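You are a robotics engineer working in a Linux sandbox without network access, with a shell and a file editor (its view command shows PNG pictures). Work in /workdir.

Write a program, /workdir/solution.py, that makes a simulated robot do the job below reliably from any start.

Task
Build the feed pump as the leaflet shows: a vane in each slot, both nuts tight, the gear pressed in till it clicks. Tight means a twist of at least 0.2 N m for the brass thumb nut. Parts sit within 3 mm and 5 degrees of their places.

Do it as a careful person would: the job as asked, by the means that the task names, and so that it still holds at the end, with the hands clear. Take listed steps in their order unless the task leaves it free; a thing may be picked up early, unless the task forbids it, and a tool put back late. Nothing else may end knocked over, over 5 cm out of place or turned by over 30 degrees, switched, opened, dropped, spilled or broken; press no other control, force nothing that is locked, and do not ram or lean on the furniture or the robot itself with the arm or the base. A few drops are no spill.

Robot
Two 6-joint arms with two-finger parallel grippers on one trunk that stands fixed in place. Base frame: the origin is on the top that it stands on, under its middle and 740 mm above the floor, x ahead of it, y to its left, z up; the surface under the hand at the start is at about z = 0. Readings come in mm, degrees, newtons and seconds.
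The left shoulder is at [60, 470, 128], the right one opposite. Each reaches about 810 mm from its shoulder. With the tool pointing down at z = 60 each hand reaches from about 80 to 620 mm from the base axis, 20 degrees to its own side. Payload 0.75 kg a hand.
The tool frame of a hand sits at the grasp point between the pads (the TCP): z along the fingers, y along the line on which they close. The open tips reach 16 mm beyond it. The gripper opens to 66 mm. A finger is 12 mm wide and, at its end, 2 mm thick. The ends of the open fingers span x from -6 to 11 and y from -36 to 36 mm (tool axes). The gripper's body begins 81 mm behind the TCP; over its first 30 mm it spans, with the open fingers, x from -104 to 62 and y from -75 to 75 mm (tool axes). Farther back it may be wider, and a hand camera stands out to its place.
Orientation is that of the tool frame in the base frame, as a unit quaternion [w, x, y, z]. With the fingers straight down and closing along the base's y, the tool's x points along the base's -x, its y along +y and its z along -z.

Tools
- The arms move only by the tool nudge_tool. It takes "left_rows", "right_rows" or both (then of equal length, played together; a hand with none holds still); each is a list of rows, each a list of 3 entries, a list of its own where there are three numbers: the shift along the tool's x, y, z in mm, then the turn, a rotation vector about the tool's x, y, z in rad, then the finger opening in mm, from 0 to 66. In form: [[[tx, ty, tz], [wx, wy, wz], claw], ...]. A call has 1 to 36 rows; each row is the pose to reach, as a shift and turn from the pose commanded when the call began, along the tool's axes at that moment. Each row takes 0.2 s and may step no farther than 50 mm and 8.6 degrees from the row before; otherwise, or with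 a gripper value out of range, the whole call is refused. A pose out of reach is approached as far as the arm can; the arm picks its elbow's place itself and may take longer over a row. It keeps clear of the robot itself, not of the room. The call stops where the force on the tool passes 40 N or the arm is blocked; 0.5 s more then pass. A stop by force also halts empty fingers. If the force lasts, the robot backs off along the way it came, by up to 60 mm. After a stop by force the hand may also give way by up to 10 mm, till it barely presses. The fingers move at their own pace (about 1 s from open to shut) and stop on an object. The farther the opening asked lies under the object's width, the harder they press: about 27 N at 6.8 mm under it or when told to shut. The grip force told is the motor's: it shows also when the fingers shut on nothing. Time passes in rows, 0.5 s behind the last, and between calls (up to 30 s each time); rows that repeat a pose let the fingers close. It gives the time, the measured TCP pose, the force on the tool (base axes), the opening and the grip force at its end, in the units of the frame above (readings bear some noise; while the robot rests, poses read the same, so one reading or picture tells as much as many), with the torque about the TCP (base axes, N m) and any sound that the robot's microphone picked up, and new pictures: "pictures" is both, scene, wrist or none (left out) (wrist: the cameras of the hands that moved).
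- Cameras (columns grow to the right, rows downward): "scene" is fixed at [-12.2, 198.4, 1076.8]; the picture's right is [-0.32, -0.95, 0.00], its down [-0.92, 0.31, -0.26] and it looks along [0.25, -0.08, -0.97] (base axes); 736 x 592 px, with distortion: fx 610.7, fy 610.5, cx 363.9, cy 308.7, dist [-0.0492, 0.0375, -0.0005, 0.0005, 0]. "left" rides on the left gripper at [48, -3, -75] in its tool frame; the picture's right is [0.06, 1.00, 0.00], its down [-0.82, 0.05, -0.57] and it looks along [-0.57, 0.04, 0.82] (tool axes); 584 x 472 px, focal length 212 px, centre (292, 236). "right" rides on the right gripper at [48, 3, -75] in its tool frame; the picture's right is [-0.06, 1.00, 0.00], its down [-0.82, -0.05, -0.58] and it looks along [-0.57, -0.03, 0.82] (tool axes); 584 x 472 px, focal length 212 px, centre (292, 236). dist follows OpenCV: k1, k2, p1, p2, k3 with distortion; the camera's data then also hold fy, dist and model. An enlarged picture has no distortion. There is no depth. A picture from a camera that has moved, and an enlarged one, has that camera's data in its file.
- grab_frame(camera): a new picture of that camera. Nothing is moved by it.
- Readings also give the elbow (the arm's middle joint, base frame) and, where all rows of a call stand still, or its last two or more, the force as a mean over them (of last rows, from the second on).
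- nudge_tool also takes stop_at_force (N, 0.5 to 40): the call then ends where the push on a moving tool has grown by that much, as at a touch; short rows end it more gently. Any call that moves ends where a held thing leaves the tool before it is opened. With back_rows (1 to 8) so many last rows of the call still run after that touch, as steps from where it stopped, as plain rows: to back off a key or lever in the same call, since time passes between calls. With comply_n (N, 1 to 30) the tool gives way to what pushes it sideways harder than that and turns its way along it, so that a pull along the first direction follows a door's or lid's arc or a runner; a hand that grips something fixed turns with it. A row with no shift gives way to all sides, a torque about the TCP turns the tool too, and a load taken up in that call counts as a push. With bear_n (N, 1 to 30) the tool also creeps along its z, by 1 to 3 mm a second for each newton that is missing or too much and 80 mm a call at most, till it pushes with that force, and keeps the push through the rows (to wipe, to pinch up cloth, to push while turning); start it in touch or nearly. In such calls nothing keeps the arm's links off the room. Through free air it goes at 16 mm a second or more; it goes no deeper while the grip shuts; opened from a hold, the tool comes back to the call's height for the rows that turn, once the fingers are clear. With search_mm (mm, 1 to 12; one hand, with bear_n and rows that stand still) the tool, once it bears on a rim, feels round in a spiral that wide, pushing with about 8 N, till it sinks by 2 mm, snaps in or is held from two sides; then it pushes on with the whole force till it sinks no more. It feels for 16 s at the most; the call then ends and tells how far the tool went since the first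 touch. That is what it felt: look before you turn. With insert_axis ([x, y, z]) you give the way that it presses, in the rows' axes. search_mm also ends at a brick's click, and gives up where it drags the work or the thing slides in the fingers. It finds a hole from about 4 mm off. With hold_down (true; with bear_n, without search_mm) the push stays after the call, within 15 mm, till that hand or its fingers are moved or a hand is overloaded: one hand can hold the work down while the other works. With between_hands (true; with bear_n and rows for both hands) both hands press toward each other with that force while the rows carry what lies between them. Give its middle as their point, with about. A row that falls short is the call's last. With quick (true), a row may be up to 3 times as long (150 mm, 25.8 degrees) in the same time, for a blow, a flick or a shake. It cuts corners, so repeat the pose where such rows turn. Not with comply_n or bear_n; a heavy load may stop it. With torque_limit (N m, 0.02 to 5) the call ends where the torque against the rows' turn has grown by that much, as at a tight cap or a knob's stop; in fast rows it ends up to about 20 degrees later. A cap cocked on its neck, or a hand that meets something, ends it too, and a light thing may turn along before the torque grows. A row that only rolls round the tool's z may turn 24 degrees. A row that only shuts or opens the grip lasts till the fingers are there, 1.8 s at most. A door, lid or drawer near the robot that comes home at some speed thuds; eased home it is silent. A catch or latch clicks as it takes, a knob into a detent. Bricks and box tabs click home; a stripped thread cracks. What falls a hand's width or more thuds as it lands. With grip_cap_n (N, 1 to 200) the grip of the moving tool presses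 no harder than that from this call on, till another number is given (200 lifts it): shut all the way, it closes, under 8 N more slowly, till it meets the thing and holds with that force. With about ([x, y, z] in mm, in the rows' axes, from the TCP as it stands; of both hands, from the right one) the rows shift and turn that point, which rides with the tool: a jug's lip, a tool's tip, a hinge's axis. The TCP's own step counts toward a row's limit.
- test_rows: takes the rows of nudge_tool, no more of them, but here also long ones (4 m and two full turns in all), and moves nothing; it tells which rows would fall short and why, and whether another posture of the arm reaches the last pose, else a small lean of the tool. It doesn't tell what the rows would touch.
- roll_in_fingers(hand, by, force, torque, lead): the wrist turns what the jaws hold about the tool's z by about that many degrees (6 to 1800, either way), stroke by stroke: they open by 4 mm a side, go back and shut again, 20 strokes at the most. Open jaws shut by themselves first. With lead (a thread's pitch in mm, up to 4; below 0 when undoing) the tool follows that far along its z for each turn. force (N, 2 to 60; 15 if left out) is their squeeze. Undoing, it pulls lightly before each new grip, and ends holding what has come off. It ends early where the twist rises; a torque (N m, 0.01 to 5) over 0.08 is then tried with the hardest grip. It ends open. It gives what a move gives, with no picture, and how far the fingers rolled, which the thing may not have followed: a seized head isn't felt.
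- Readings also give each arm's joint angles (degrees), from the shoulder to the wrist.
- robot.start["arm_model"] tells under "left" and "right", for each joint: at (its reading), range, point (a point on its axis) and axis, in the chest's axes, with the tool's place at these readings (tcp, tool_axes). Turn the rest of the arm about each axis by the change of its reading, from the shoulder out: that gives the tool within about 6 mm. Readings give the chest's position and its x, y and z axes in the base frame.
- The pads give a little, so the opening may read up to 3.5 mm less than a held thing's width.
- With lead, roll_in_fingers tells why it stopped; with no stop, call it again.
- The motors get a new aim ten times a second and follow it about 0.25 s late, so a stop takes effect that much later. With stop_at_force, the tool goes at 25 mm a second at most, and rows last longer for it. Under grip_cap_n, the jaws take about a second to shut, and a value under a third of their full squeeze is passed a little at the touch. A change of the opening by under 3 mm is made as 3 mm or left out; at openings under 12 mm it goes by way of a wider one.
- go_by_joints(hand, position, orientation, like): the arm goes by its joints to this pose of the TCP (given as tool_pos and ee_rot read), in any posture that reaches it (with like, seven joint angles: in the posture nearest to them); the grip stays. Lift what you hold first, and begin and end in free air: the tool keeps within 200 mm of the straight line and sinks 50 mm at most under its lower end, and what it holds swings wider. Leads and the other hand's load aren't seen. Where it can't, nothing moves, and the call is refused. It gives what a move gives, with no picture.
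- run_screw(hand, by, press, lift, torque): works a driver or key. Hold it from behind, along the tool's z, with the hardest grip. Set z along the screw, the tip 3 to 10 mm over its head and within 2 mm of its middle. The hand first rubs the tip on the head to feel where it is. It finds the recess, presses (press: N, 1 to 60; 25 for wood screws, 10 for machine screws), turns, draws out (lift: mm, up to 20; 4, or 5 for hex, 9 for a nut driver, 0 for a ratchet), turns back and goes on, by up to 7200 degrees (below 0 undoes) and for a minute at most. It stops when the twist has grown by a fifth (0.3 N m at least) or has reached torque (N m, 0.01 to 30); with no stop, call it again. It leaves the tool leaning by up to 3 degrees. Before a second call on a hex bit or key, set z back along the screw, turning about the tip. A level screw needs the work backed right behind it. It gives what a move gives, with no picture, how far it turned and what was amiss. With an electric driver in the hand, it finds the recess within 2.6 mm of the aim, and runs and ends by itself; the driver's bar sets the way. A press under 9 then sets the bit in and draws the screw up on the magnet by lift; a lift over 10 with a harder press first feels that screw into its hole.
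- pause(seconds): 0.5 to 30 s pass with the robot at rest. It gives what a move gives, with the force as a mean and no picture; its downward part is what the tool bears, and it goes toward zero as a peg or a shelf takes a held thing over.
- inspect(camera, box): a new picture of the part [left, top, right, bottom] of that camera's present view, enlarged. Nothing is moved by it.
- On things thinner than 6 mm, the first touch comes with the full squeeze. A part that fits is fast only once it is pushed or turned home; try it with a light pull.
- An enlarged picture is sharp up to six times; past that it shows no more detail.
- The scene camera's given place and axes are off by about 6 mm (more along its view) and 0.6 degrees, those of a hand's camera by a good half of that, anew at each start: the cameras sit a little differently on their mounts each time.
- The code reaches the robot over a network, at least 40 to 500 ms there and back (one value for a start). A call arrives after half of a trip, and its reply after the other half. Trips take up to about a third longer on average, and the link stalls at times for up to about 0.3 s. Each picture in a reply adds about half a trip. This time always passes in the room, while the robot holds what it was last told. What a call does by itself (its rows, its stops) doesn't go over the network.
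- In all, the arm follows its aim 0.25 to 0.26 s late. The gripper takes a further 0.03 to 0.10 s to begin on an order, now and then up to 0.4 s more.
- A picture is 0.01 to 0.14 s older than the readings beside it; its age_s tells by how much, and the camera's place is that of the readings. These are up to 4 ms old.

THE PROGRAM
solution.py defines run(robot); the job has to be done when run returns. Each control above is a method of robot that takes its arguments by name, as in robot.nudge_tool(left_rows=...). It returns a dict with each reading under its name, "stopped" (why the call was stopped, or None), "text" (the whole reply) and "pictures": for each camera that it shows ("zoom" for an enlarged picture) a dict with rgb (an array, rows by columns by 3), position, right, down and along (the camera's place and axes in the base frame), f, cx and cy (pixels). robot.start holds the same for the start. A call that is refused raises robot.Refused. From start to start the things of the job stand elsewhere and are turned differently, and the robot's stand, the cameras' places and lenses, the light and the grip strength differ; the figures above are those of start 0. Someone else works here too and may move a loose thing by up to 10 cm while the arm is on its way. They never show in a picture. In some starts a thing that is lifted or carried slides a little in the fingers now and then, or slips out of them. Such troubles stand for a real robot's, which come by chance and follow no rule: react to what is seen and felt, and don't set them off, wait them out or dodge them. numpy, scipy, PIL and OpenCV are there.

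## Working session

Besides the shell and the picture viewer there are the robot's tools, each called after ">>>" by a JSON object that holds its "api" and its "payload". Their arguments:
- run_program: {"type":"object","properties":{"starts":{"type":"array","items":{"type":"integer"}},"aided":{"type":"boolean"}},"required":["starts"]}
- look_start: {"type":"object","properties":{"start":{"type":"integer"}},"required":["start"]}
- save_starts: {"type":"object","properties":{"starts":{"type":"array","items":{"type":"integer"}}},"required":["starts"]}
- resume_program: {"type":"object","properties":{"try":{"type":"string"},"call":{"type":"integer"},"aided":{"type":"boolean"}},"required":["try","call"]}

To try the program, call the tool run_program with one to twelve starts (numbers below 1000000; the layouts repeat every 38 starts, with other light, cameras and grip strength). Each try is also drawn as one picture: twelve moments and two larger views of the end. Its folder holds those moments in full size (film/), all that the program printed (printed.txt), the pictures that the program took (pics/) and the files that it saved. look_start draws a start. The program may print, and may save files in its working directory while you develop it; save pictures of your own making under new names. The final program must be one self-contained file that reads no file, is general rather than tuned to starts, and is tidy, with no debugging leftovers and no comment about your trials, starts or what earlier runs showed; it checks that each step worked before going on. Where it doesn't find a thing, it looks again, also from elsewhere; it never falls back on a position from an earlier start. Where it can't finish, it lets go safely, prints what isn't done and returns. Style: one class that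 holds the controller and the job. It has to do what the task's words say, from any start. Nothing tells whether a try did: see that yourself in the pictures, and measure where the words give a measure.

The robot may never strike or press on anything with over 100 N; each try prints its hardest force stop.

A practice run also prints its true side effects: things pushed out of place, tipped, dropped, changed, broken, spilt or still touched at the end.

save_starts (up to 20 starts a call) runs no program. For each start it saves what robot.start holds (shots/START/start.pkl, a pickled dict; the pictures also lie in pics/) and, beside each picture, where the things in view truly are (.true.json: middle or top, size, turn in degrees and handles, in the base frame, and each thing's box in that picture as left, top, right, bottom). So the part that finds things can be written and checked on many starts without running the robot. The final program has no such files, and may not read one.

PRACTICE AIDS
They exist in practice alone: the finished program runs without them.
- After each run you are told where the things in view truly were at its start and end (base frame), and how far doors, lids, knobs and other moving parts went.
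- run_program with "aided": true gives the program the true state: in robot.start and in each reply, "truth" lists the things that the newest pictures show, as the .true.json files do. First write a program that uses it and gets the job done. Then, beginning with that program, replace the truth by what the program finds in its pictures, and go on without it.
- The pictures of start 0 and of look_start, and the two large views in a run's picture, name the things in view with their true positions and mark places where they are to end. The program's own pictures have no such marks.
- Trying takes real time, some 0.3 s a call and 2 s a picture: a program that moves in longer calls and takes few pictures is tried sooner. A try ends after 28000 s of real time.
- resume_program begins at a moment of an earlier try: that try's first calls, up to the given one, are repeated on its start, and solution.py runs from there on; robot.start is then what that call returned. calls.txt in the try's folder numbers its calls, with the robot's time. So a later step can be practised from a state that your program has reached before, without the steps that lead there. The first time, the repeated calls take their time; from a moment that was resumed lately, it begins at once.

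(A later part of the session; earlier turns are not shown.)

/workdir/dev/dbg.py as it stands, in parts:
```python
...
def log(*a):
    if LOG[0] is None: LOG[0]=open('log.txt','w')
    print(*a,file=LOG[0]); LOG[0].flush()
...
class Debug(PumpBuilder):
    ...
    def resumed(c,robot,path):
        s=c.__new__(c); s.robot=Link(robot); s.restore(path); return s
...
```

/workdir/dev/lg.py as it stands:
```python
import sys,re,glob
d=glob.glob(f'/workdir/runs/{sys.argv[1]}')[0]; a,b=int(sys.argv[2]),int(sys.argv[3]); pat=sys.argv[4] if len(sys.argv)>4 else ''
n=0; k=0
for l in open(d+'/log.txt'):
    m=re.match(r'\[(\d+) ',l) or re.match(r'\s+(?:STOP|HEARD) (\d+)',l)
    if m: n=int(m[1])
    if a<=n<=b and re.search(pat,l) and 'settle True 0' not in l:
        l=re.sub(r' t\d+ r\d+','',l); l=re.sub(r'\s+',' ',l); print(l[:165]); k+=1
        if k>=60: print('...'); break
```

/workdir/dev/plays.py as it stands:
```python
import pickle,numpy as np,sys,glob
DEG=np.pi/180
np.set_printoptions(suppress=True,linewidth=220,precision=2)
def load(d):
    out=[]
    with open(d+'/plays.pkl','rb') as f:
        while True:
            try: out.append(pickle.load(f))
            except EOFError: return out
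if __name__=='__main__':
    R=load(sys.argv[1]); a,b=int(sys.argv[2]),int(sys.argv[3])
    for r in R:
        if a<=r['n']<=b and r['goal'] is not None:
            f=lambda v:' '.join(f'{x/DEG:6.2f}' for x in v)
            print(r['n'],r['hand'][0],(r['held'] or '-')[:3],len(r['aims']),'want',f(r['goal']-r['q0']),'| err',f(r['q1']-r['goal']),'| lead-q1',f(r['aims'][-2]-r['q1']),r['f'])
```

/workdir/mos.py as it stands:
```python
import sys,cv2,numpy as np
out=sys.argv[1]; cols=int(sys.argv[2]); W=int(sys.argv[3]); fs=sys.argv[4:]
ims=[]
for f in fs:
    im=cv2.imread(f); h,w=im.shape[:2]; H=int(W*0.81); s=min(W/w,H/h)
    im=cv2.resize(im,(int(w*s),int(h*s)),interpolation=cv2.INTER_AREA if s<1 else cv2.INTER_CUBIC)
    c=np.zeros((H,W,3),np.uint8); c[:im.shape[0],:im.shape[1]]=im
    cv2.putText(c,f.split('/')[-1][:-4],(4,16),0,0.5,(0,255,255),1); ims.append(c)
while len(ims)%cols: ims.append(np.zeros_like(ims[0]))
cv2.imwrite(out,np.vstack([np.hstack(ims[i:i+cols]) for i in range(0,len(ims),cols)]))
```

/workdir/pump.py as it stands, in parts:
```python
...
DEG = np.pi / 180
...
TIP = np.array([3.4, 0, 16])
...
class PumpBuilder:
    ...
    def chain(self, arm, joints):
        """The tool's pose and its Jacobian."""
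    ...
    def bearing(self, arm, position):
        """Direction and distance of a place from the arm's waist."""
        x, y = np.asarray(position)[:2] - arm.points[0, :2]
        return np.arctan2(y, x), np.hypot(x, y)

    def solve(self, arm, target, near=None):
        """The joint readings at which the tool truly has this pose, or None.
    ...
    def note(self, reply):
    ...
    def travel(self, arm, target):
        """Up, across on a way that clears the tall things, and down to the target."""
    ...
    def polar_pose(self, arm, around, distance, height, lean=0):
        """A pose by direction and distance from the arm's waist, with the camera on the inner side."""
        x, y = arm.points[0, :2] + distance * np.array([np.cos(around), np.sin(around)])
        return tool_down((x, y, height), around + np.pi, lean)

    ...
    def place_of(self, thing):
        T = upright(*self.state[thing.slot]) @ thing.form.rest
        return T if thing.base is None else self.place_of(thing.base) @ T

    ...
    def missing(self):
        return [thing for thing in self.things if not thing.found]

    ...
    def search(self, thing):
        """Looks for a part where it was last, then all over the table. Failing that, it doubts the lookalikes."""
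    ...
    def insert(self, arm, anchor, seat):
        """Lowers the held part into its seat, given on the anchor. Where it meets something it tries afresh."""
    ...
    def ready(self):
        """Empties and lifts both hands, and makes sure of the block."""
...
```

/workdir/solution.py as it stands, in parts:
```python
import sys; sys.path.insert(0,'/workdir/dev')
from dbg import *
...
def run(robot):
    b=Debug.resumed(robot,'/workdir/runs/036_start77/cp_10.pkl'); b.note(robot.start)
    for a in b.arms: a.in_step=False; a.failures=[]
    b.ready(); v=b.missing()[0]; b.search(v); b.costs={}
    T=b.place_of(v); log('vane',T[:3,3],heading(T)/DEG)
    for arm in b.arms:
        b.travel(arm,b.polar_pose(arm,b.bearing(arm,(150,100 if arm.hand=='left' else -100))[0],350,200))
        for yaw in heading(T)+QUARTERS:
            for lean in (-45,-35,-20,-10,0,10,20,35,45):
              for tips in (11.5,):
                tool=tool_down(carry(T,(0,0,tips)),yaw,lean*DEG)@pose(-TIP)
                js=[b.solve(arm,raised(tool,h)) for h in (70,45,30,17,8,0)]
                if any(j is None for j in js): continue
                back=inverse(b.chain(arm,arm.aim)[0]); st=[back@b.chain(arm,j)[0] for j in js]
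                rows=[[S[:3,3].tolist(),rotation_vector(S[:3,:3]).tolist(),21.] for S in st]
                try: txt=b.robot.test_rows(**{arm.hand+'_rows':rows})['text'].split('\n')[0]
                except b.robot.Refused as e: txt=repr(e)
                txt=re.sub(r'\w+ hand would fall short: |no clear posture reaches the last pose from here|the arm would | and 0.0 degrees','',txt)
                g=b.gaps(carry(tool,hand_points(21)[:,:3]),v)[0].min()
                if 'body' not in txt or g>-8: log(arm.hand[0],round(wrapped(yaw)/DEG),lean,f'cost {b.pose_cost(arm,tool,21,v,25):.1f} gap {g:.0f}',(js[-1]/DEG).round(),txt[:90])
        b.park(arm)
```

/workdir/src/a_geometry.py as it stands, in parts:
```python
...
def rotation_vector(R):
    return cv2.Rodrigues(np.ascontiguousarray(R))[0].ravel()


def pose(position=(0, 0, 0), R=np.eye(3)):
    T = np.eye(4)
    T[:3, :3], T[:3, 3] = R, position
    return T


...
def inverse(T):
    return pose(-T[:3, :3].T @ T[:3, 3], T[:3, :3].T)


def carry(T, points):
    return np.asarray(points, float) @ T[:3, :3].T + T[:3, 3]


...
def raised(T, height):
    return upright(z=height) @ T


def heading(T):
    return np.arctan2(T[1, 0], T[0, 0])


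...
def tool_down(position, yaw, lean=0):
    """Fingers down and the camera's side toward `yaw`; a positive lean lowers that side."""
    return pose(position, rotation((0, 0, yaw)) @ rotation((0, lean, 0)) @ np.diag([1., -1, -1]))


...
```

>>> {"api": "resume_program", "payload": {"try": "036_start77", "call": 298}}

```text
start 77: the program ran to its end; ended at 509 s after 69 calls; force stops 0; side effects: none; picture: runs/037_start77/film.png
truly, at the start (base frame, mm): feed pump block middle [300.0, 100.0, 41.0], turned -90.0 degrees; bronze wear plate middle [393.0, 257.0, 15.0], turned -91.0 degrees; pump liner middle [248.0, 299.0, 10.0], turned -87.0 degrees; pump rotor middle [437.0, 132.0, 20.0], turned 56.0 degrees; pump vane middle [434.0, -129.0, 10.0], turned -114.0 degrees; pump vane middle [163.0, -78.0, 10.0], turned -10.0 degrees; pump vane middle [215.0, 9.0, 10.0], turned 50.0 degrees; pump cover middle [139.0, 159.0, 5.0], turned 141.0 degrees; brass thumb nut middle [408.0, 3.0, 8.0], turned -41.0 degrees; brass thumb nut middle [233.0, -48.0, 8.0], turned -77.0 degrees; drive gear middle [381.0, 64.0, 21.0], turned -170.0 degrees; shaft rack middle [370.0, -100.0, 13.0], turned -90.0 degrees; vane rack middle [290.0, -100.0, 6.0], turned -90.0 degrees; plate rest middle [393.0, 257.0, 6.0], turned -91.0 degrees; leaflet middle [597.0, 129.0, 133.0], turned -86.0 degrees
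truly, at the end (base frame, mm): feed pump block middle [300.0, 100.0, 41.0], turned -90.0 degrees; bronze wear plate middle [300.0, 100.0, 35.0], turned -90.0 degrees; pump liner middle [300.0, 100.0, 47.0], turned -90.0 degrees; pump rotor middle [300.0, 103.0, 37.0], turned 90.0 degrees; pump vane middle [315.0, 103.0, 47.0], turned 0.0 degrees; pump vane middle [300.0, 118.0, 47.0], turned -90.0 degrees; pump vane middle [300.0, 88.0, 47.0], turned 90.0 degrees; pump vane middle [48.0, 54.0, 10.0], turned -28.0 degrees; pump cover middle [139.0, 159.0, 5.0], turned 141.0 degrees; brass thumb nut middle [408.0, 3.0, 8.0], turned -41.0 degrees; brass thumb nut middle [233.0, -48.0, 8.0], turned -77.0 degrees; drive gear middle [381.0, 64.0, 21.0], turned -170.0 degrees; scrap tray middle [275.0, -515.0, 13.0], turned -90.0 degrees; sooty nozzle middle [275.0, -700.0, 121.0], turned -90.0 degrees; leaflet middle [569.0, -700.0, 133.0], turned -90.0 degrees
```

```bash
cd /workdir && grep -vE "^\[" runs/037_start77/log.txt | cut -c1-170
```

```text
vane [37.07 53.58 -0.  ] 152.30872287215337
l 152 -45 cost 45.4 gap -4 [77. 42. 78. 32. 88. 44.] row 1, 2, 3, 4, 5, 6 (row 1: meet the robot's body; short by 19.0 mm and 8.0 degrees; )
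l -118 -35 cost 3.5 gap 13 [ 84.  10. 128.  62.  17.  94.] row 3, 4, 5, 6 (row 3: meet the robot's body; short by 4.0 mm; another posture of the arm 
l -118 -20 cost 47.4 gap -4 [ 88.  13. 118.  17.  29. 140.] row 3, 4, 5, 6 (row 3: meet the robot's body; short by 5.0 mm; )
l -28 35 cost 68.6 gap -6 [  80.   35.   84.   27.   80. -133.] row 1, 2, 3, 4, 5, 6 (row 1: meet the robot's body; short by 13.0 mm and 10.0 degrees; )
l -28 45 cost 33.0 gap -2 [  78.   41.   79.   33.   88. -136.] row 1, 2, 3, 4, 5, 6 (row 1: meet the robot's body; short by 13.0 mm and 10.0 degrees; )
l 62 10 cost 49.9 gap -4 [ 91.  17. 108.   6.  42. -27.] row 3, 4, 5, 6 (row 3: meet the robot's body; short by 10.0 mm; )
l 62 35 cost 5.0 gap 13 [ 85.  10. 127.  59.  18. -82.] row 3, 4, 5, 6 (row 3: meet the robot's body; short by 4.0 mm; another posture of the arm 
r 152 -45 cost 89.1 gap -4 [75. 37. 89. 52. 58. 72.] row 2, 3, 4, 5, 6 (row 2: meet the robot's body; short by 3.0 mm; )
r -118 -10 cost 200.4 gap -14 [89. 50. 49.  2. 90. 27.] every row is in reach
r -28 35 cost 115.2 gap -6 [ 79.  35.  85.  39.  57. -95.] row 2, 3, 4, 5, 6 (row 2: meet the robot's body; short by 3.0 mm; )
r -28 45 cost 78.4 gap -2 [  75.   36.   88.   52.   59. -107.] row 2, 3, 4, 5, 6 (row 2: meet the robot's body; short by 5.0 mm; )
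r 62 10 cost 103.3 gap -4 [  90.   49.   52.    2.   89. -152.] row 4, 5, 6 (row 4: meet the robot's body; short by 15.0 mm; ; it does with the tool turne
```

```bash
cd /workdir && cat > dev/exp_mast.py <<'E'
import sys; sys.path.insert(0,'/workdir/dev')
from dbg import *
import re
def run(robot):
    b=Debug.resumed(robot,'/workdir/runs/036_start77/cp_10.pkl'); b.note(robot.start)
    for a in b.arms: a.in_step=False; a.failures=[]
    b.ready(); v=b.missing()[0]; b.search(v); b.costs={}
    T=b.place_of(v); log('vane',T[:3,3],heading(T)/DEG)
    arm=b.arms[0]
    b.travel(arm,b.polar_pose(arm,b.bearing(arm,(150,100))[0],350,200))
    def test(tag,poses,opening,read=False):
        if not read:
            js=[b.solve(arm,P) for P in poses]
            if any(j is None for j in js): log(tag,'no ik'); return
            poses=[b.chain(arm,j)[0] for j in js]
        back=inverse(b.chain(arm,arm.aim)[0]); st=[back@P for P in poses]
        rows=[[S[:3,3].tolist(),rotation_vector(S[:3,:3]).tolist(),float(opening)] for S in st]
        txt=b.robot.test_rows(left_rows=rows)['text'].split('\n')[0]
        txt=re.sub(r'\w+ hand would fall short: |no clear posture reaches the last pose from here|the arm would | and 0.0 degrees|meet the robot.s body; ','',txt)
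        txt=re.sub(r'row (\d+)(, \d+)*(, \d+) ',r'row \1..\3 ',txt)
        tip=carry(poses[-1],TIP); log(tag,'open',opening,'read tip r',round(np.hypot(*tip[:2]),1),'z',round(tip[2],1),txt[:70])
    yaw=heading(T)+np.pi/2; u=np.array([np.cos(yaw),np.sin(yaw),0])
    for lean in (-28,-35,-42):
        for out in (0,3):
            for slant in (0,1):
                for opening in (21,66):
                    tool=tool_down(carry(T,(0,0,11.5))-u*out,yaw,lean*DEG)@pose(-TIP)
                    test(f'lean {lean} out {out} slant {slant}',[pose(-u*h*np.tan(-lean*DEG)*slant)@raised(tool,h) for h in (70,45,30,17,8,0)],opening)
    for z in (5,15,25,35,45,55,65,80):
        test(f'sweep z {z}',[tool_down(-u*r+(0,0,z),yaw,-35*DEG)@pose(-TIP) for r in [120]+list(np.arange(80,38,-2))],21,True)
E
cp dev/exp_mast.py solution.py
```

```text
(no output)
```

>>> {"api": "resume_program", "payload": {"try": "036_start77", "call": 298}}

```text
start 77: the program ran to its end; ended at 488 s after 32 calls; force stops 0; side effects: none; picture: runs/038_start77/film.png
truly, at the start (base frame, mm): feed pump block middle [300.0, 100.0, 41.0], turned -90.0 degrees; bronze wear plate middle [393.0, 257.0, 15.0], turned -91.0 degrees; pump liner middle [248.0, 299.0, 10.0], turned -87.0 degrees; pump rotor middle [437.0, 132.0, 20.0], turned 56.0 degrees; pump vane middle [434.0, -129.0, 10.0], turned -114.0 degrees; pump vane middle [163.0, -78.0, 10.0], turned -10.0 degrees; pump vane middle [215.0, 9.0, 10.0], turned 50.0 degrees; pump cover middle [139.0, 159.0, 5.0], turned 141.0 degrees; brass thumb nut middle [408.0, 3.0, 8.0], turned -41.0 degrees; brass thumb nut middle [233.0, -48.0, 8.0], turned -77.0 degrees; drive gear middle [381.0, 64.0, 21.0], turned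 -170.0 degrees; shaft rack middle [370.0, -100.0, 13.0], turned -90.0 degrees; vane rack middle [290.0, -100.0, 6.0], turned -90.0 degrees; plate rest middle [393.0, 257.0, 6.0], turned -91.0 degrees; leaflet middle [597.0, 129.0, 133.0], turned -86.0 degrees
truly, at the end (base frame, mm): feed pump block middle [300.0, 100.0, 41.0], turned -90.0 degrees; bronze wear plate middle [300.0, 100.0, 35.0], turned -90.0 degrees; pump liner middle [300.0, 100.0, 47.0], turned -90.0 degrees; pump rotor middle [300.0, 103.0, 37.0], turned 90.0 degrees; pump vane middle [315.0, 103.0, 47.0], turned 0.0 degrees; pump vane middle [300.0, 118.0, 47.0], turned -90.0 degrees; pump vane middle [300.0, 88.0, 47.0], turned 90.0 degrees; pump vane middle [48.0, 54.0, 10.0], turned -28.0 degrees; pump cover middle [139.0, 159.0, 5.0], turned 141.0 degrees; brass thumb nut middle [408.0, 3.0, 8.0], turned -41.0 degrees; brass thumb nut middle [233.0, -48.0, 8.0], turned -77.0 degrees; drive gear middle [381.0, 64.0, 21.0], turned -170.0 degrees; scrap tray middle [275.0, -515.0, 13.0], turned -90.0 degrees; sooty nozzle middle [275.0, -700.0, 121.0], turned -90.0 degrees; vane rack middle [290.0, -100.0, 6.0], turned -90.0 degrees; plate rest middle [393.0, 257.0, 6.0], turned -91.0 degrees
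```

```bash
cd /workdir && grep -vE "^\[" runs/038_start77/log.txt | cut -c1-150
```

```text
vane [37.25 53.81 -0.  ] 151.96928536148863
lean -28 out 0 slant 0 open 21 read tip r 57.1 z 16.4 row 3.., 6 (row 3: short by 4.0 mm; ; it does with the tool turned by 
lean -28 out 0 slant 0 open 66 read tip r 57.1 z 16.4 row 3.., 6 (row 3: short by 4.0 mm; ; it does with the tool turned by 
lean -28 out 0 slant 1 open 21 read tip r 57.1 z 16.4 row 5.., 6 (row 5: short by 6.0 mm; ; it does with the tool turned by 
lean -28 out 0 slant 1 open 66 read tip r 57.1 z 16.4 row 5.., 6 (row 5: short by 6.0 mm; ; it does with the tool turned by 
lean -28 out 3 slant 0 open 21 read tip r 60.0 z 16.3 row 4.., 6 (row 4: short by 15.0 mm; another posture of the arm reache
lean -28 out 3 slant 0 open 66 read tip r 60.0 z 16.3 row 4.., 6 (row 4: short by 15.0 mm; another posture of the arm reache
lean -28 out 3 slant 1 open 21 read tip r 60.0 z 16.3 every row is in reach
lean -28 out 3 slant 1 open 66 read tip r 60.0 z 16.3 every row is in reach
lean -35 out 0 slant 0 open 21 read tip r 62.2 z 13.6 row 4.., 6 (row 4: short by 17.0 mm; another posture of the arm reache
lean -35 out 0 slant 0 open 66 read tip r 62.2 z 13.6 row 4.., 6 (row 4: short by 17.0 mm; another posture of the arm reache
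lean -35 out 0 slant 1 open 21 read tip r 62.2 z 13.6 every row is in reach
lean -35 out 0 slant 1 open 66 read tip r 62.2 z 13.6 every row is in reach
lean -35 out 3 slant 0 open 21 read tip r 65.2 z 13.5 row 4 (row 4: short by 15.0 mm; another posture of the arm reaches the
lean -35 out 3 slant 0 open 66 read tip r 65.2 z 13.5 row 4 (row 4: short by 15.0 mm; another posture of the arm reaches the
lean -35 out 3 slant 1 open 21 read tip r 65.2 z 13.5 every row is in reach
lean -35 out 3 slant 1 open 66 read tip r 65.2 z 13.5 every row is in reach
lean -42 out 0 slant 0 no ik
lean -42 out 0 slant 0 no ik
lean -42 out 0 slant 1 no ik
lean -42 out 0 slant 1 no ik
lean -42 out 3 slant 0 no ik
lean -42 out 3 slant 0 no ik
lean -42 out 3 slant 1 no ik
lean -42 out 3 slant 1 no ik
sweep z 5 open 21 read tip r 40.0 z 5.0 every row is in reach
sweep z 15 open 21 read tip r 40.0 z 15.0 every row is in reach
sweep z 25 open 21 read tip r 40.0 z 25.0 row 20.., 22 (row 20: short by 4.0 mm; )
sweep z 35 open 21 read tip r 40.0 z 35.0 row 20.., 22 (row 20: short by 4.0 mm; )
sweep z 45 open 21 read tip r 40.0 z 45.0 row 20.., 22 (row 20: short by 3.0 mm; )
sweep z 55 open 21 read tip r 40.0 z 55.0 every row is in reach
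sweep z 65 open 21 read tip r 40.0 z 65.0 every row is in reach
sweep z 80 open 21 read tip r 40.0 z 80.0 every row is in reach
```

```bash
cd /workdir && python dev/lg.py 036_start81 262 375 'PLAN|TROUBLE|closed|settle False|lower False|sight . vane'; echo; grep -h "PLAN" runs/03[2-6]*/log.txt | awk '{for(i=1;i<=NF;i++) if($i=="pick" && $(i+1)>8) print}' | wc -l; python - <<'E'
import glob,re
for f in sorted(glob.glob('/workdir/runs/03[26]*/log.txt')):
    L=open(f).read().split('\n'); cur=None; out=[]
    for l in L:
        m=re.search(r'PLAN (\S+) (\w).* pick (\S+) lean (\S+)',l)
        if m: cur=[m[1],float(m[3]),m[4],'ok']; out.append(cur)
        if cur and 'TROUBLE' in l and ('hold of' in l or 'where it was' in l): cur[3]='HOLD' if 'hold' in l else 'SIGHT'
    if 'start77' not in f and 'start78' not in f: print(f.split('/')[-2],[tuple(o) for o in out if o[1]>7 or o[3]!='ok'])
E
```

```text
[267] PLAN vane~1 right cost 17.7 pick 6.4 lean -38 open 28 from [ 303. -105. 2.] ('spot', array([174., -32., 19.]), np.float64(-1.0)) 7.0s 
[270] sight r vane~1 True #113 score 0.86 seen 1.00 inn [-3.69 -1.36 -3.67 -0.35 4.05 0.31] at [ 291.4 -104.1 0. 170.5] 
[272] sight r vane~1 True #114 score 0.87 seen 1.00 inn [-1.04 0.14 0.68 0.4 -0.62 0.21] at [ 291.2 -103.2 0. 170.4] 
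[278] lower False 3 12.8 -> [-1.5 -2.4 -5.6] [-3.9, -4.6, 9.3] 
[279] TROUBLE RuntimeError('the fingers did not get hold of the vane') 
[285] PLAN vane~1 right cost 32.7 pick 12.6 lean -41 open 28 from [ 301. -105. 2.] ('spot', array([126., -92., 19.]), np.float64(-1.0)) 12.1s 
[287] sight r vane~1 True #117 score 0.88 seen 1.00 inn [-0.59 0.25 -1.16 -0.18 3.91 0.47] at [ 291.3 -103.3 0. 170.4] 
[289] sight r vane~1 True #118 score 0.88 seen 1.00 inn [-0.8 0.14 0.23 1.11 -0.34 -0.09] at [ 290.8 -103. 0. 170.2] 
[294] lower False 3 14.3 -> [-1.7 -2.5 -7.2] [-3.7, -4.7, 11.6] 
[295] TROUBLE RuntimeError('the fingers did not get hold of the vane') 
[301] PLAN vane~1 right cost 49.5 pick 4.6 lean 14 open 28 from [ 301. -104. 2.] ('spot', array([169., -40., 2.]), np.float64(0.0)) 9.6s 
[303] sight r vane~1 True #121 score 0.90 seen 1.00 inn [-0.25 0.13 3.74 0.65 -3.83 -0.12] at [ 290.5 -102.4 0. 170. ] 
[305] sight r vane~1 True #122 score 0.93 seen 1.00 inn [ 0.59 -0.11 2.2 0.43 -2.62 -0.25] at [ 290.4 -102.3 0. 169.9] 
[311] settle False 4 [-0.09 0.69 -2.11] -> [-0.39 -0.2 -2.14 -0.38 0.12 0.1 ] 
[312] closed 10.9 
[321] lower False 3 17.2 -> [ 0.1 -2.5 -9.4] [-1.6, 0.7, 5.8] 
[328] PLAN vane~1 right cost 15.0 pick 3.6 lean -38 open 28 from [169. -39. 2.] ('spot', array([174., -32., 19.]), np.float64(-1.0)) 9.1s 
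[330] sight r vane~1 True #126 score 0.90 seen 1.00 inn [-0.23 1.23 -2.7 2.14 -0.18 0.49] at [174. -29.8 -0. 60.2] 
[332] sight r vane~1 True #127 score 0.70 seen 1.00 inn [ 0.79 1.45 -3.87 2.84 -1.89 -0.02] at [173.1 -29.4 -0. 60.4] 
[337] lower False 4 14.1 -> [-1.7 -3.1 -6.7] [1.7, -3.1, 7.4] 
[338] TROUBLE RuntimeError('the fingers did not get hold of the vane') 
[344] PLAN vane~1 right cost 32.9 pick 8.6 lean -38 open 28 from [169. -39. 2.] ('spot', array([126., -92., 19.]), np.float64(-1.0)) 12.0s 
[346] sight r vane~1 True #130 score 0.92 seen 1.00 inn [ 0.04 1.72 -0.52 1.84 -1.61 0.24] at [173.1 -30. 0. 60.3] 
[348] sight r vane~1 True #131 score 0.68 seen 1.00 inn [ 0.27 0.1 0.43 3.31 -1.98 0.22] at [173. -30.2 0. 60.4] 
[351] lower False 2 14.0 -> [-1.3 -1.1 -5.4] [1.9, -1.3, 2.4] 
[352] TROUBLE RuntimeError('the fingers did not get hold of the vane') 
[358] PLAN vane~1 left cost 43.3 pick 0.1 lean 0 open 28 from [169. -39. 2.] ('spot', array([327., 508., 2.]), np.float64(0.0)) 12.6s 
[362] sight l vane~1 True #134 score 0.87 seen 1.00 inn [-0.14 -1.48 -3.45 -0.23 -0.76 -0.48] at [173.4 -31.7 -0. 59.4] 
[364] sight l vane~1 True #135 score 0.83 seen 1.00 inn [ 0.14 0.38 0.95 -0.48 -0.13 0.37] at [173.4 -31.4 -0. 59.6] 
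[367] closed 10.9 

43
032_start48 [('liner', 0.9, '10', 'SIGHT')]
032_start84 []
032_start87 []
032_start95 []
036_start104 []
036_start110 []
036_start111 [('gear~0', 36.0, '-28', 'SIGHT')]
036_start113 []
036_start81 [('vane~1', 6.4, '-38', 'HOLD'), ('vane~1', 12.6, '-41', 'HOLD'), ('vane~1', 3.6, '-38', 'HOLD'), ('vane~1', 8.6, '-38', 'HOLD'), ('nut', 8.1, '-20', 'SIGHT')]
036_start85 [('nut~1', 7.1, '0', 'SIGHT')]
036_start92 [('vane', 8.2, '20', 'ok')]
036_start94 []
036_start97 [('vane~1', 7.1, '-41', 'ok'), ('vane~1', 20.8, '-41', 'ok')]
036_start99 [('liner', 0.3, '0', 'SIGHT'), ('vane', 9.5, '0', 'ok'), ('vane', 9.4, '-20', 'ok')]
```

```bash
cd /workdir && python dev/plays.py runs/036_start81 333 337 | cut -c1-190; python dev/plays.py runs/036_start81 348 351 | cut -c1-190; python - <<'E'
import pickle,sys,numpy as np
sys.path.insert(0,'/workdir'); from pump import *
np.set_printoptions(suppress=True,precision=1,linewidth=200)
f=open('/workdir/runs/036_start81/plays.pkl','rb'); R=[]
try:
    while 1: R.append(pickle.load(f))
except EOFError: pass
for r in R:
    if r['n'] in (277,336,350): print(r['n'],r['pos'],r['q1']/DEG,r['goal'] is not None and r['goal']/DEG)
E
python mos.py /tmp/m.png 3 480 runs/036_start81/f113_* runs/036_start81/f114_* runs/036_start81/f126_* runs/036_start81/f127_* runs/036_start81/map.png runs/036_start81/pics/000_scene.png
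```

```text
334 r - 6 want   0.15   1.77   0.27  -8.33  -0.44   8.48 | err  -0.15  -0.34  -0.08  -0.47  -0.29   0.41 | lead-q1   0.22   0.16   0.02   0.39   0.11  -0.33 [-1.4, 0.1, 1.0]
335 r - 5 want  -0.16   1.93  -4.28  27.28   4.61 -28.30 | err  -0.13  -1.19  -0.24   0.53   0.36  -0.58 | lead-q1   0.02   1.01  -0.42  -0.43  -0.20   0.44 [-0.5, -4.4, 4.9]
336 r - 6 want   0.13   1.25   0.25  -0.69  -0.42   0.75 | err  -0.09  -1.20  -0.20   0.00   0.22  -0.04 | lead-q1   0.16   1.02   0.15  -0.08  -0.40   0.12 [1.7, -3.1, 7.4]
348 r - 4 want  -0.23   0.00   0.00   0.12   0.00  -0.40 | err   0.11   0.03  -0.05   0.10   0.01   0.21 | lead-q1  -0.20  -1.13  -0.30  -0.06  -0.02  -0.29 [0.3, -0.1, -0.8]
349 r - 6 want  -0.08   1.57   0.66  -9.14  -0.94   9.12 | err  -0.03  -0.14  -0.11  -0.67  -0.03   0.57 | lead-q1  -0.08  -0.01   0.07   0.51  -0.16  -0.48 [-0.1, 2.7, 0.9]
350 r - 5 want  -0.28   1.49  -4.29  28.53   4.48 -29.50 | err  -0.07  -0.99   0.05  -0.14   0.18   0.29 | lead-q1  -0.04   0.84  -0.70   0.16  -0.02  -0.42 [1.9, -1.3, 2.4]
277 [307.1, -100.6, 11.6] [43.8 40.5 78.3 28.7 85.1 48.3] [43.9 41.7 78.6 28.3 84.4 49.2]
336 [168.4, -25.2, 19.6] [  81.5   16.4  119.1  -44.8   17.3 -115.9] [  81.6   17.6  119.3  -44.8   17.1 -115.9]
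350 [168.1, -27.4, 19.6] [  81.6   16.1  119.4  -44.7   17.4 -116. ] [  81.6   17.1  119.4  -44.5   17.2 -116.3]
```

View /tmp/m.png

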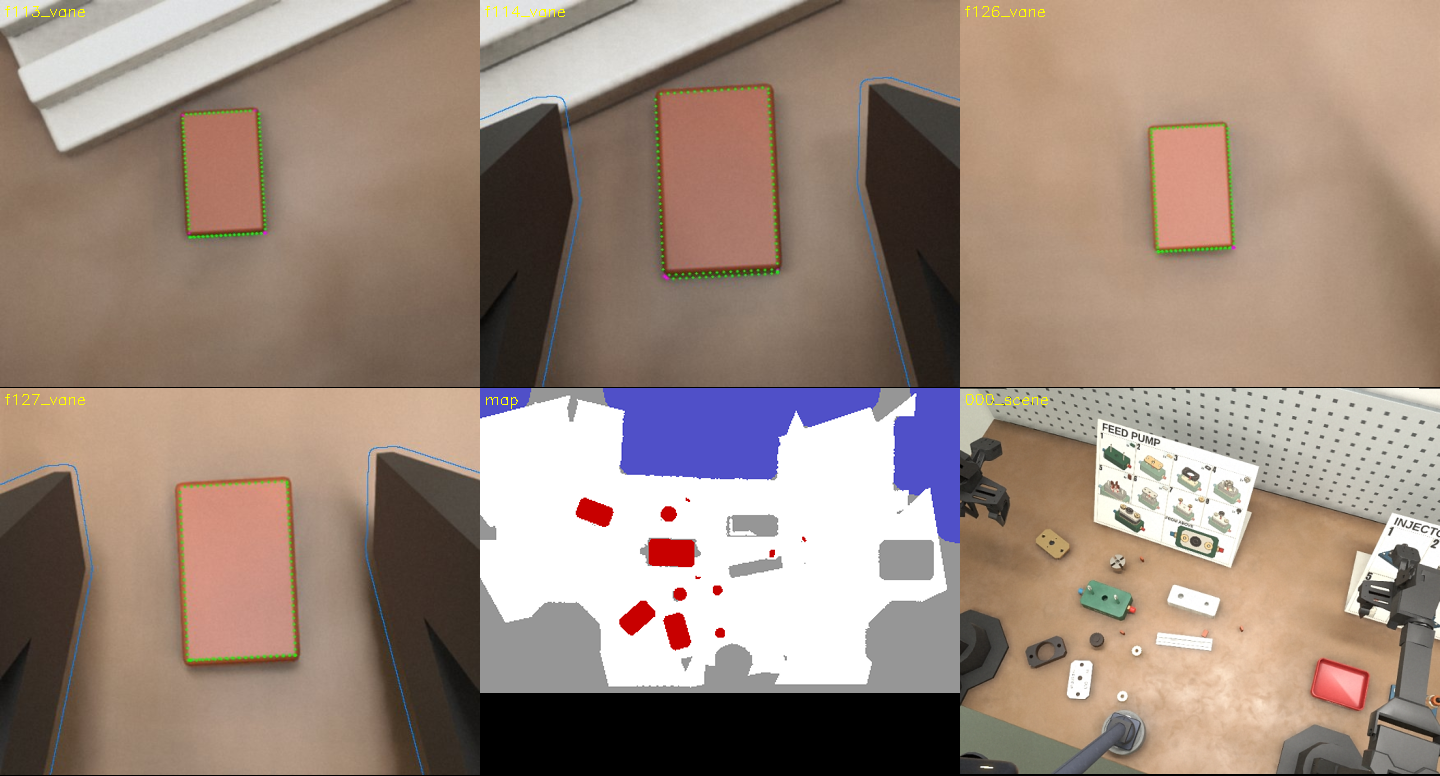

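```bash
cd /workdir; wc -l src/*.py dev/dbg.py; cat src/a_geometry.py
```

```text
   291 src/a_geometry.py
   292 src/b_vision.py
   523 src/c_arm.py
   196 src/d_survey.py
   154 src/e_plan.py
   341 src/f_job.py
   144 dev/dbg.py
  1941 total
"""Builds the feed pump. Lengths are in mm, angles in rad, poses are 4 x 4 matrices."""
from collections import Counter
from itertools import combinations
from types import SimpleNamespace as Record

import cv2
import numpy as np

DEG = np.pi / 180
HANDS = ('left', 'right')
JOINTS = [0, 1, 3, 4, 5, 6]


# ---------------------------------------------------------------- poses

def rotation(vector):
    return cv2.Rodrigues(np.asarray(vector, float))[0]


def rotation_vector(R):
    return cv2.Rodrigues(np.ascontiguousarray(R))[0].ravel()


def pose(position=(0, 0, 0), R=np.eye(3)):
    T = np.eye(4)
    T[:3, :3], T[:3, 3] = R, position
    return T


def upright(x=0, y=0, z=0, yaw=0):
    return pose((x, y, z), rotation((0, 0, yaw)))


def inverse(T):
    return pose(-T[:3, :3].T @ T[:3, 3], T[:3, :3].T)


def carry(T, points):
    return np.asarray(points, float) @ T[:3, :3].T + T[:3, 3]


def difference(A, B):
    """The shift and the turn, in base axes, that lead from pose A to pose B."""
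    return np.r_[B[:3, 3] - A[:3, 3], rotation_vector(B[:3, :3] @ A[:3, :3].T)]


def displaced(T, step):
    return pose(T[:3, 3] + step[:3], rotation(step[3:]) @ T[:3, :3])


def raised(T, height):
    return upright(z=height) @ T


def heading(T):
    return np.arctan2(T[1, 0], T[0, 0])


def wrapped(angle, period=2 * np.pi):
    return (angle + period / 2) % period - period / 2


def lever(arm):
    """Maps a shift and turn of one point to those of a point that lies `arm` further on."""
    L = np.eye(6)
    L[:3, 3:] = np.cross(np.eye(3), arm).T
    return L


def from_quaternion(quaternion):
    w, v = quaternion[0], np.array(quaternion[1:], float)
    size = np.linalg.norm(v)
    return rotation(v / max(size, 1e-9) * 2 * np.arctan2(size, w))


def to_quaternion(R):
    v = rotation_vector(R)
    angle = np.linalg.norm(v)
    return [float(c) for c in np.r_[np.cos(angle / 2), v / max(angle, 1e-9) * np.sin(angle / 2)]]


def tool_down(position, yaw, lean=0):
    """Fingers down and the camera's side toward `yaw`; a positive lean lowers that side."""
    return pose(position, rotation((0, 0, yaw)) @ rotation((0, lean, 0)) @ np.diag([1., -1, -1]))


# ---------------------------------------------------------------- shapes of the parts

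def line(a, b, step=1.5):
    """Edge samples as rows of point and direction."""
    a, b = np.array(a, float), np.array(b, float)
    length = np.linalg.norm(b - a)
    along = np.linspace(.6, length - .6, max(2, int(length / step)))[:, None]
    return np.c_[a + along * (b - a) / length, np.tile((b - a) / length, (len(along), 1))]


def ring(x, y, z, radius, step=1.):
    a = np.linspace(0, 2 * np.pi, max(12, int(2 * np.pi * radius / step)), endpoint=False)
    return np.c_[x + radius * np.cos(a), y + radius * np.sin(a), 0 * a + z, -np.sin(a), np.cos(a), 0 * a]


def loop(corners, z, step=1.5):
    return np.vstack([line([*a, z], [*b, z], step) for a, b in zip(corners, np.roll(corners, -1, 0))])


def oblong(a, b, chamfer=0):
    quarter = [(a, b - chamfer), (a - chamfer, b)] if chamfer else [(a, b)]
    half = quarter + [(-x, y) for x, y in quarter[::-1]]
    return np.array(half + [(-x, -y) for x, y in half], float)


def disc(x, y, radius):
    return ring(x, y, 0, radius, radius / 3.2)[:, :2]


def prism(corners, low, high):
    """A convex solid: its corners, and its faces as rows of outward normal and offset."""
    side = np.roll(corners, -1, 0) - corners
    n = np.c_[side[:, 1], -side[:, 0]] / np.linalg.norm(side, axis=1)[:, None]
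    faces = np.vstack([np.c_[n, 0 * n[:, 0], (n * corners).sum(1)], [0, 0, 1, high], [0, 0, -1, -low]])
    return Record(faces=faces, corners=np.array([(*c, z) for c in corners for z in (low, high)]))


def shape(top, edges, solids, rods=(), holes=(), period=2 * np.pi):
    """`rods` are upright cylinders (x, y, radius, low, high), `holes` run right through at (x, radius)."""
    edges = np.vstack(edges)
    corners = np.vstack([s.corners for s in solids] or [edges[:, :3]])
    return Record(top=top, edges=edges, solids=[s.faces for s in solids], corners=corners, rods=rods, holes=holes,
                  period=period, size=np.linalg.norm(edges[:, :2], axis=1).max(), rest=np.eye(4))


def bore(x, top, radius, chamfer=.8, step=1.):
    return np.vstack([ring(x, 0, top, radius + chamfer, step), ring(x, 0, top - chamfer, radius, step)])


def plate_shape(top, centre_hole, marks=(), period=2 * np.pi):
    outline, holes = oblong(48, 28, 9), [(-STUD_X, 4.45), (STUD_X, 4.45), centre_hole]
    edges = [loop(outline, top), loop(outline, 0), *marks] + [bore(x, top, r, step=.8 + r / 20) for x, r in holes]
    return shape(top, edges, [prism(outline, 0, top - .8)], holes=holes, period=period)


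def block_shape():
    outline, studs = oblong(62, 36, 7), [(x, 0, 4, 63, 80) for x in (-STUD_X, STUD_X)]
    edges = [loop(outline, 31, 2), loop(outline, 0, 2), ring(BORE_X, 0, 31, 7.5)]
    edges += [ring(x, 0, z, radius, .6) for x in (-STUD_X, STUD_X) for z, radius in ((STUD_TOP, 2.8), (80.8, 4))]
    solids = [prism(outline, 0, 31)] + [prism(disc(x, 0, 4), 31, 80.8) for x in (-STUD_X, STUD_X)]
    return shape(31, edges, solids + [prism(oblong(82, 8), 7, 23)], studs)


def rotor_shape():
    rim = ring(0, 0, 39, 20.7)
    edges = [bore(0, 39, 5.3, .9), rim[np.abs(rim[:, :2]).min(1) > 4]]
    slot = [(20.5, 3.27, 39), (8.05, 3.27, 39), (8.05, -3.27, 39), (20.5, -3.27, 39)]
    for quarter in range(4):
        corners = carry(upright(yaw=quarter * np.pi / 2), slot)
        edges += [line(a, b, 1) for a, b in zip(corners, corners[1:])]
    solids = [prism(disc(0, 0, 21), 20, 38), prism(disc(0, 0, 7), 0, 20)]
    return shape(39, edges, solids, [(0, 0, 21, 21, 38), (0, 0, 7, 1, 19)], period=np.pi / 2)


def box_shape(a, b, top, step=1.5):
    outline = oblong(a, b)
    edges = [loop(outline, top, step), loop(outline, 0, step)] + [line([*c, 0], [*c, top], step) for c in outline]
    return shape(top, edges, [prism(outline, 0, top)], period=np.pi)


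def turned_shape(steps, rings):
    """A round part seen from any side: `steps` are (radius, low, high), `rings` are (height, radius)."""
    rings = rings + [(z, radius - .2) for radius, *ends in steps for z in ends]
    solids = [prism(disc(0, 0, radius - .3), low, high) for radius, low, high in steps]
    return shape(steps[-1][2], [ring(0, 0, *r) for r in rings], solids, [(0, 0, *step) for step in steps])


def fallen(form, tilt, roll=0, period=2 * np.pi):
    """The shape as it rests when it is rolled about its own axis and tipped over."""
    turn = pose(R=rotation((0, tilt * DEG, 0)) @ rotation((0, 0, roll * DEG)))
    points = carry(turn, form.edges[:, :3])
    low, high = points.min(0), points.max(0)
    rest = pose(np.r_[-(low + high)[:2] / 2, -low[2]]) @ turn
    points = carry(rest, form.edges[:, :3])
    return Record(**dict(vars(form), rest=rest, period=period, top=np.percentile(points[:, 2], 60) if period else
                         points[np.hypot(*points[:, :2].T) > form.size - 1, 2].max(),
                         size=np.linalg.norm(points[:, :2], axis=1).max()))


STUD_X, STUD_TOP, BORE_X, REST_TOP = 37, 82, -3, 12
SHAPES = {
    'block': block_shape(),
    'plate': plate_shape(5, (BORE_X, 7.4), [ring(BORE_X, y, 5, 1.8) for y in (-17, 17)]),
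    'liner': plate_shape(20, (0, 24.8), period=np.pi),
    'cover': plate_shape(10, (BORE_X, 5.6)),
    'rotor': rotor_shape(),
    'vane': box_shape(5.85, 2.35, 18.9, .7),
    'nut': shape(15, [ring(0, 0, 15, 12.25), bore(0, 15, 3.95, 1, .7)],
                 [prism(disc(0, 0, 13), 5, 14), prism(disc(0, 0, 8), 0, 5)], period=0),
    'gear': shape(41, [ring(0, 0, 41, 16.9), ring(0, 0, 41, 11.8)],
                  [prism(disc(0, 0, 17.5), 30, 41), prism(disc(0, 0, 4.8), 0, 30)], period=0),
}
ROUND = {
    'rotor': (turned_shape([(7, 0, 20), (21, 20, 39)], [(39, 5.8)]), 55),
    'gear': (turned_shape([(4.8, 0, 30), (17.2, 30, 41)], [(41, 11.8)]), 67.4),
    'nut': (turned_shape([(8, 0, 5), (12.7, 5, 15)], [(0, 4.4), (15, 4.4)]), 46),
}
FALLEN = {kind: [fallen(form, slant), fallen(form, 90), fallen(form, 180, period=0)]
          for kind, (form, slant) in ROUND.items()}
FALLEN['vane'] = [fallen(SHAPES['vane'], 90, roll, np.pi) for roll in (0, 90)]

# A part's weight. How it is held: the height of the fingertips on it, their shift along the tool's x, the tool's
# headings. How it goes in: its foot's height on the block, the heights above that at which it enters and at which
# it comes to rest, the height of what is under the fingertips, the headings that suit, and how far to let go.
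BOTH_WAYS, QUARTERS, ALL_ROUND = (np.arange(0, 360, step) * DEG for step in (180, 90, 30))
HANDLING = {kind: Record(**dict(zip(('weight', 'tips', 'shift', 'grips', 'seat', 'entry', 'landing', 'floor',
                                     'headings', 'release'), values))) for kind, values in {
    'plate': (2, -2, -3, BOTH_WAYS, 32, 50, 0, 33, [0], 10),
    'liner': (4.5, 7, -3, BOTH_WAYS, 37, 45, 0, 32, BOTH_WAYS, 10),
    'rotor': (2, 29, 0, QUARTERS + 45 * DEG, 17, 20, 0, 57, QUARTERS, 6),
    'vane': (0, 11.5, 0, BOTH_WAYS, 37, 19, 0, 57, BOTH_WAYS, 4),
    'cover': (1.3, 1.8, -3, BOTH_WAYS, 57, 25, 0, 32, [0], 10),
    'nut': (.4, 4, 2.5, ALL_ROUND, 67, 15, 7.3, 67, ALL_ROUND, 10),
    'gear': (.7, 31, 0, ALL_ROUND, 42.5, 24.5, 1, 67, ALL_ROUND, 8),
}.items()}
MIDDLES = {'rotor': 30, 'vane': 9.45, 'nut': 10.5, 'gear': 35.5}
SLOT_RADIUS = 14.8
LOOKALIKES = [('block',), ('vane',), ('plate', 'liner', 'cover'), ('rotor', 'nut', 'gear')]
KIT = ['block', 'plate', 'liner', 'rotor', 'vane', 'vane', 'vane', 'vane', 'cover', 'nut', 'nut', 'gear']


def flanks(rods, eye):
    """The outlines of upright cylinders as seen from `eye`."""
    edges = []
    for x, y, radius, low, high in rods:
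        away = eye[:2] - (x, y)
        distance = np.linalg.norm(away)
        for side in (-1, 1) if distance > 1.5 * radius else ():
            a = np.arctan2(away[1], away[0]) + side * np.arccos(radius / distance)
            foot = (x + radius * np.cos(a), y + radius * np.sin(a))
            edges.append(line([*foot, low], [*foot, high]))
    return edges


def concealed(points, eye, form, margin=0.):
    """Which points the shape, widened by `margin`, hides from `eye`; all in the shape's frame."""
    behind, rays = np.zeros(len(points), bool), eye - points
    for faces in form.solids:
        room = faces[:, 3] + margin * (faces[:, 2] == 0) - .02 - points @ faces[:, :3].T
        rate = rays @ faces[:, :3].T
        hit = room / np.where(np.abs(rate) < 1e-9, 1e-9, rate)
        behind |= np.where(rate < 0, hit, 0).max(1) < np.where(rate >= 0, hit, 1).min(1)
    for x, radius in form.holes:
        mouths = [points + rays * np.maximum((z - points[:, 2:]) / (rays[:, 2:] + 1e-9), 0) for z in (0, form.top - .8)]
        behind &= np.max([np.hypot(m[:, 0] - x, m[:, 1]) for m in mouths], axis=0) > radius - .1 - margin / 2
    return behind


def surroundings(form, T, margin):
    """Points that enclose a shape at pose T with a margin."""
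    points = carry(T, form.edges[:, :3])
    return np.vstack([points + (x, y, 0) for x, y in disc(0, 0, margin)])


def gap_to(form, T, points):
    """How far the points are outside a shape at pose T; below zero inside."""
    local = carry(inverse(T), points)
    return np.min([(local @ faces[:, :3].T - faces[:, 3]).max(-1) for faces in form.solids], axis=0)


def visible_edges(form, T, eye):
    """The edge samples, in the shape's frame, that face `eye` when the shape has pose T."""
    eye = carry(inverse(T), eye)
    edges = np.vstack([form.edges] + flanks(form.rods, eye))
    return edges[~concealed(edges[:, :3], eye, form)]


def finger_corners(opening, side):
    """One finger's outline for its camera: outer edge, tip, inner edge (tool frame)."""
    corners = np.array([(12.5, 10.9, -4.6), (8.4, 1.8, 15.9), (8.4, 0, 15.9), (-1.5, 0, 16), (-16.3, 4.1, -24.6)])
    return (corners + (0, opening / 2, 0)) * (1, side, 1)


def hand_points(opening):
    """Points on the outside of the hand (tool frame), each with the room that it should have."""
    fingers = [(x, side * (opening / 2 + y), 16 - h, 2.5 + h / 20) for side in (-1, 1)
               for h in (0, 5, 10, 15, 20, 26, 33, 42, 56, 72)
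               for x, y in ((8.4 + .2 * h, 2 + .44 * h), (-.1 * h, 2 + .44 * h), (-1.5 - .37 * h, .1 * h), (8.4, 0))]
    outline = [(x, y) for x in (-104, -65, 62) for y in (-22, 0, 22)]
    outline += [(x, y) for x in (-35, 0, 35) for y in (-75, -48, 48, 75)]
    body = [(x, y, z, 15) for x, y in outline for z in (-81, -111)] + [(58, y, -68, 12) for y in (-22, 22)]
    wrist = [(x, y, z, 15) for x, y in disc(0, 0, 45)[::2] for z in (-150, -200)]
    return np.array(fingers + body + wrist)
```

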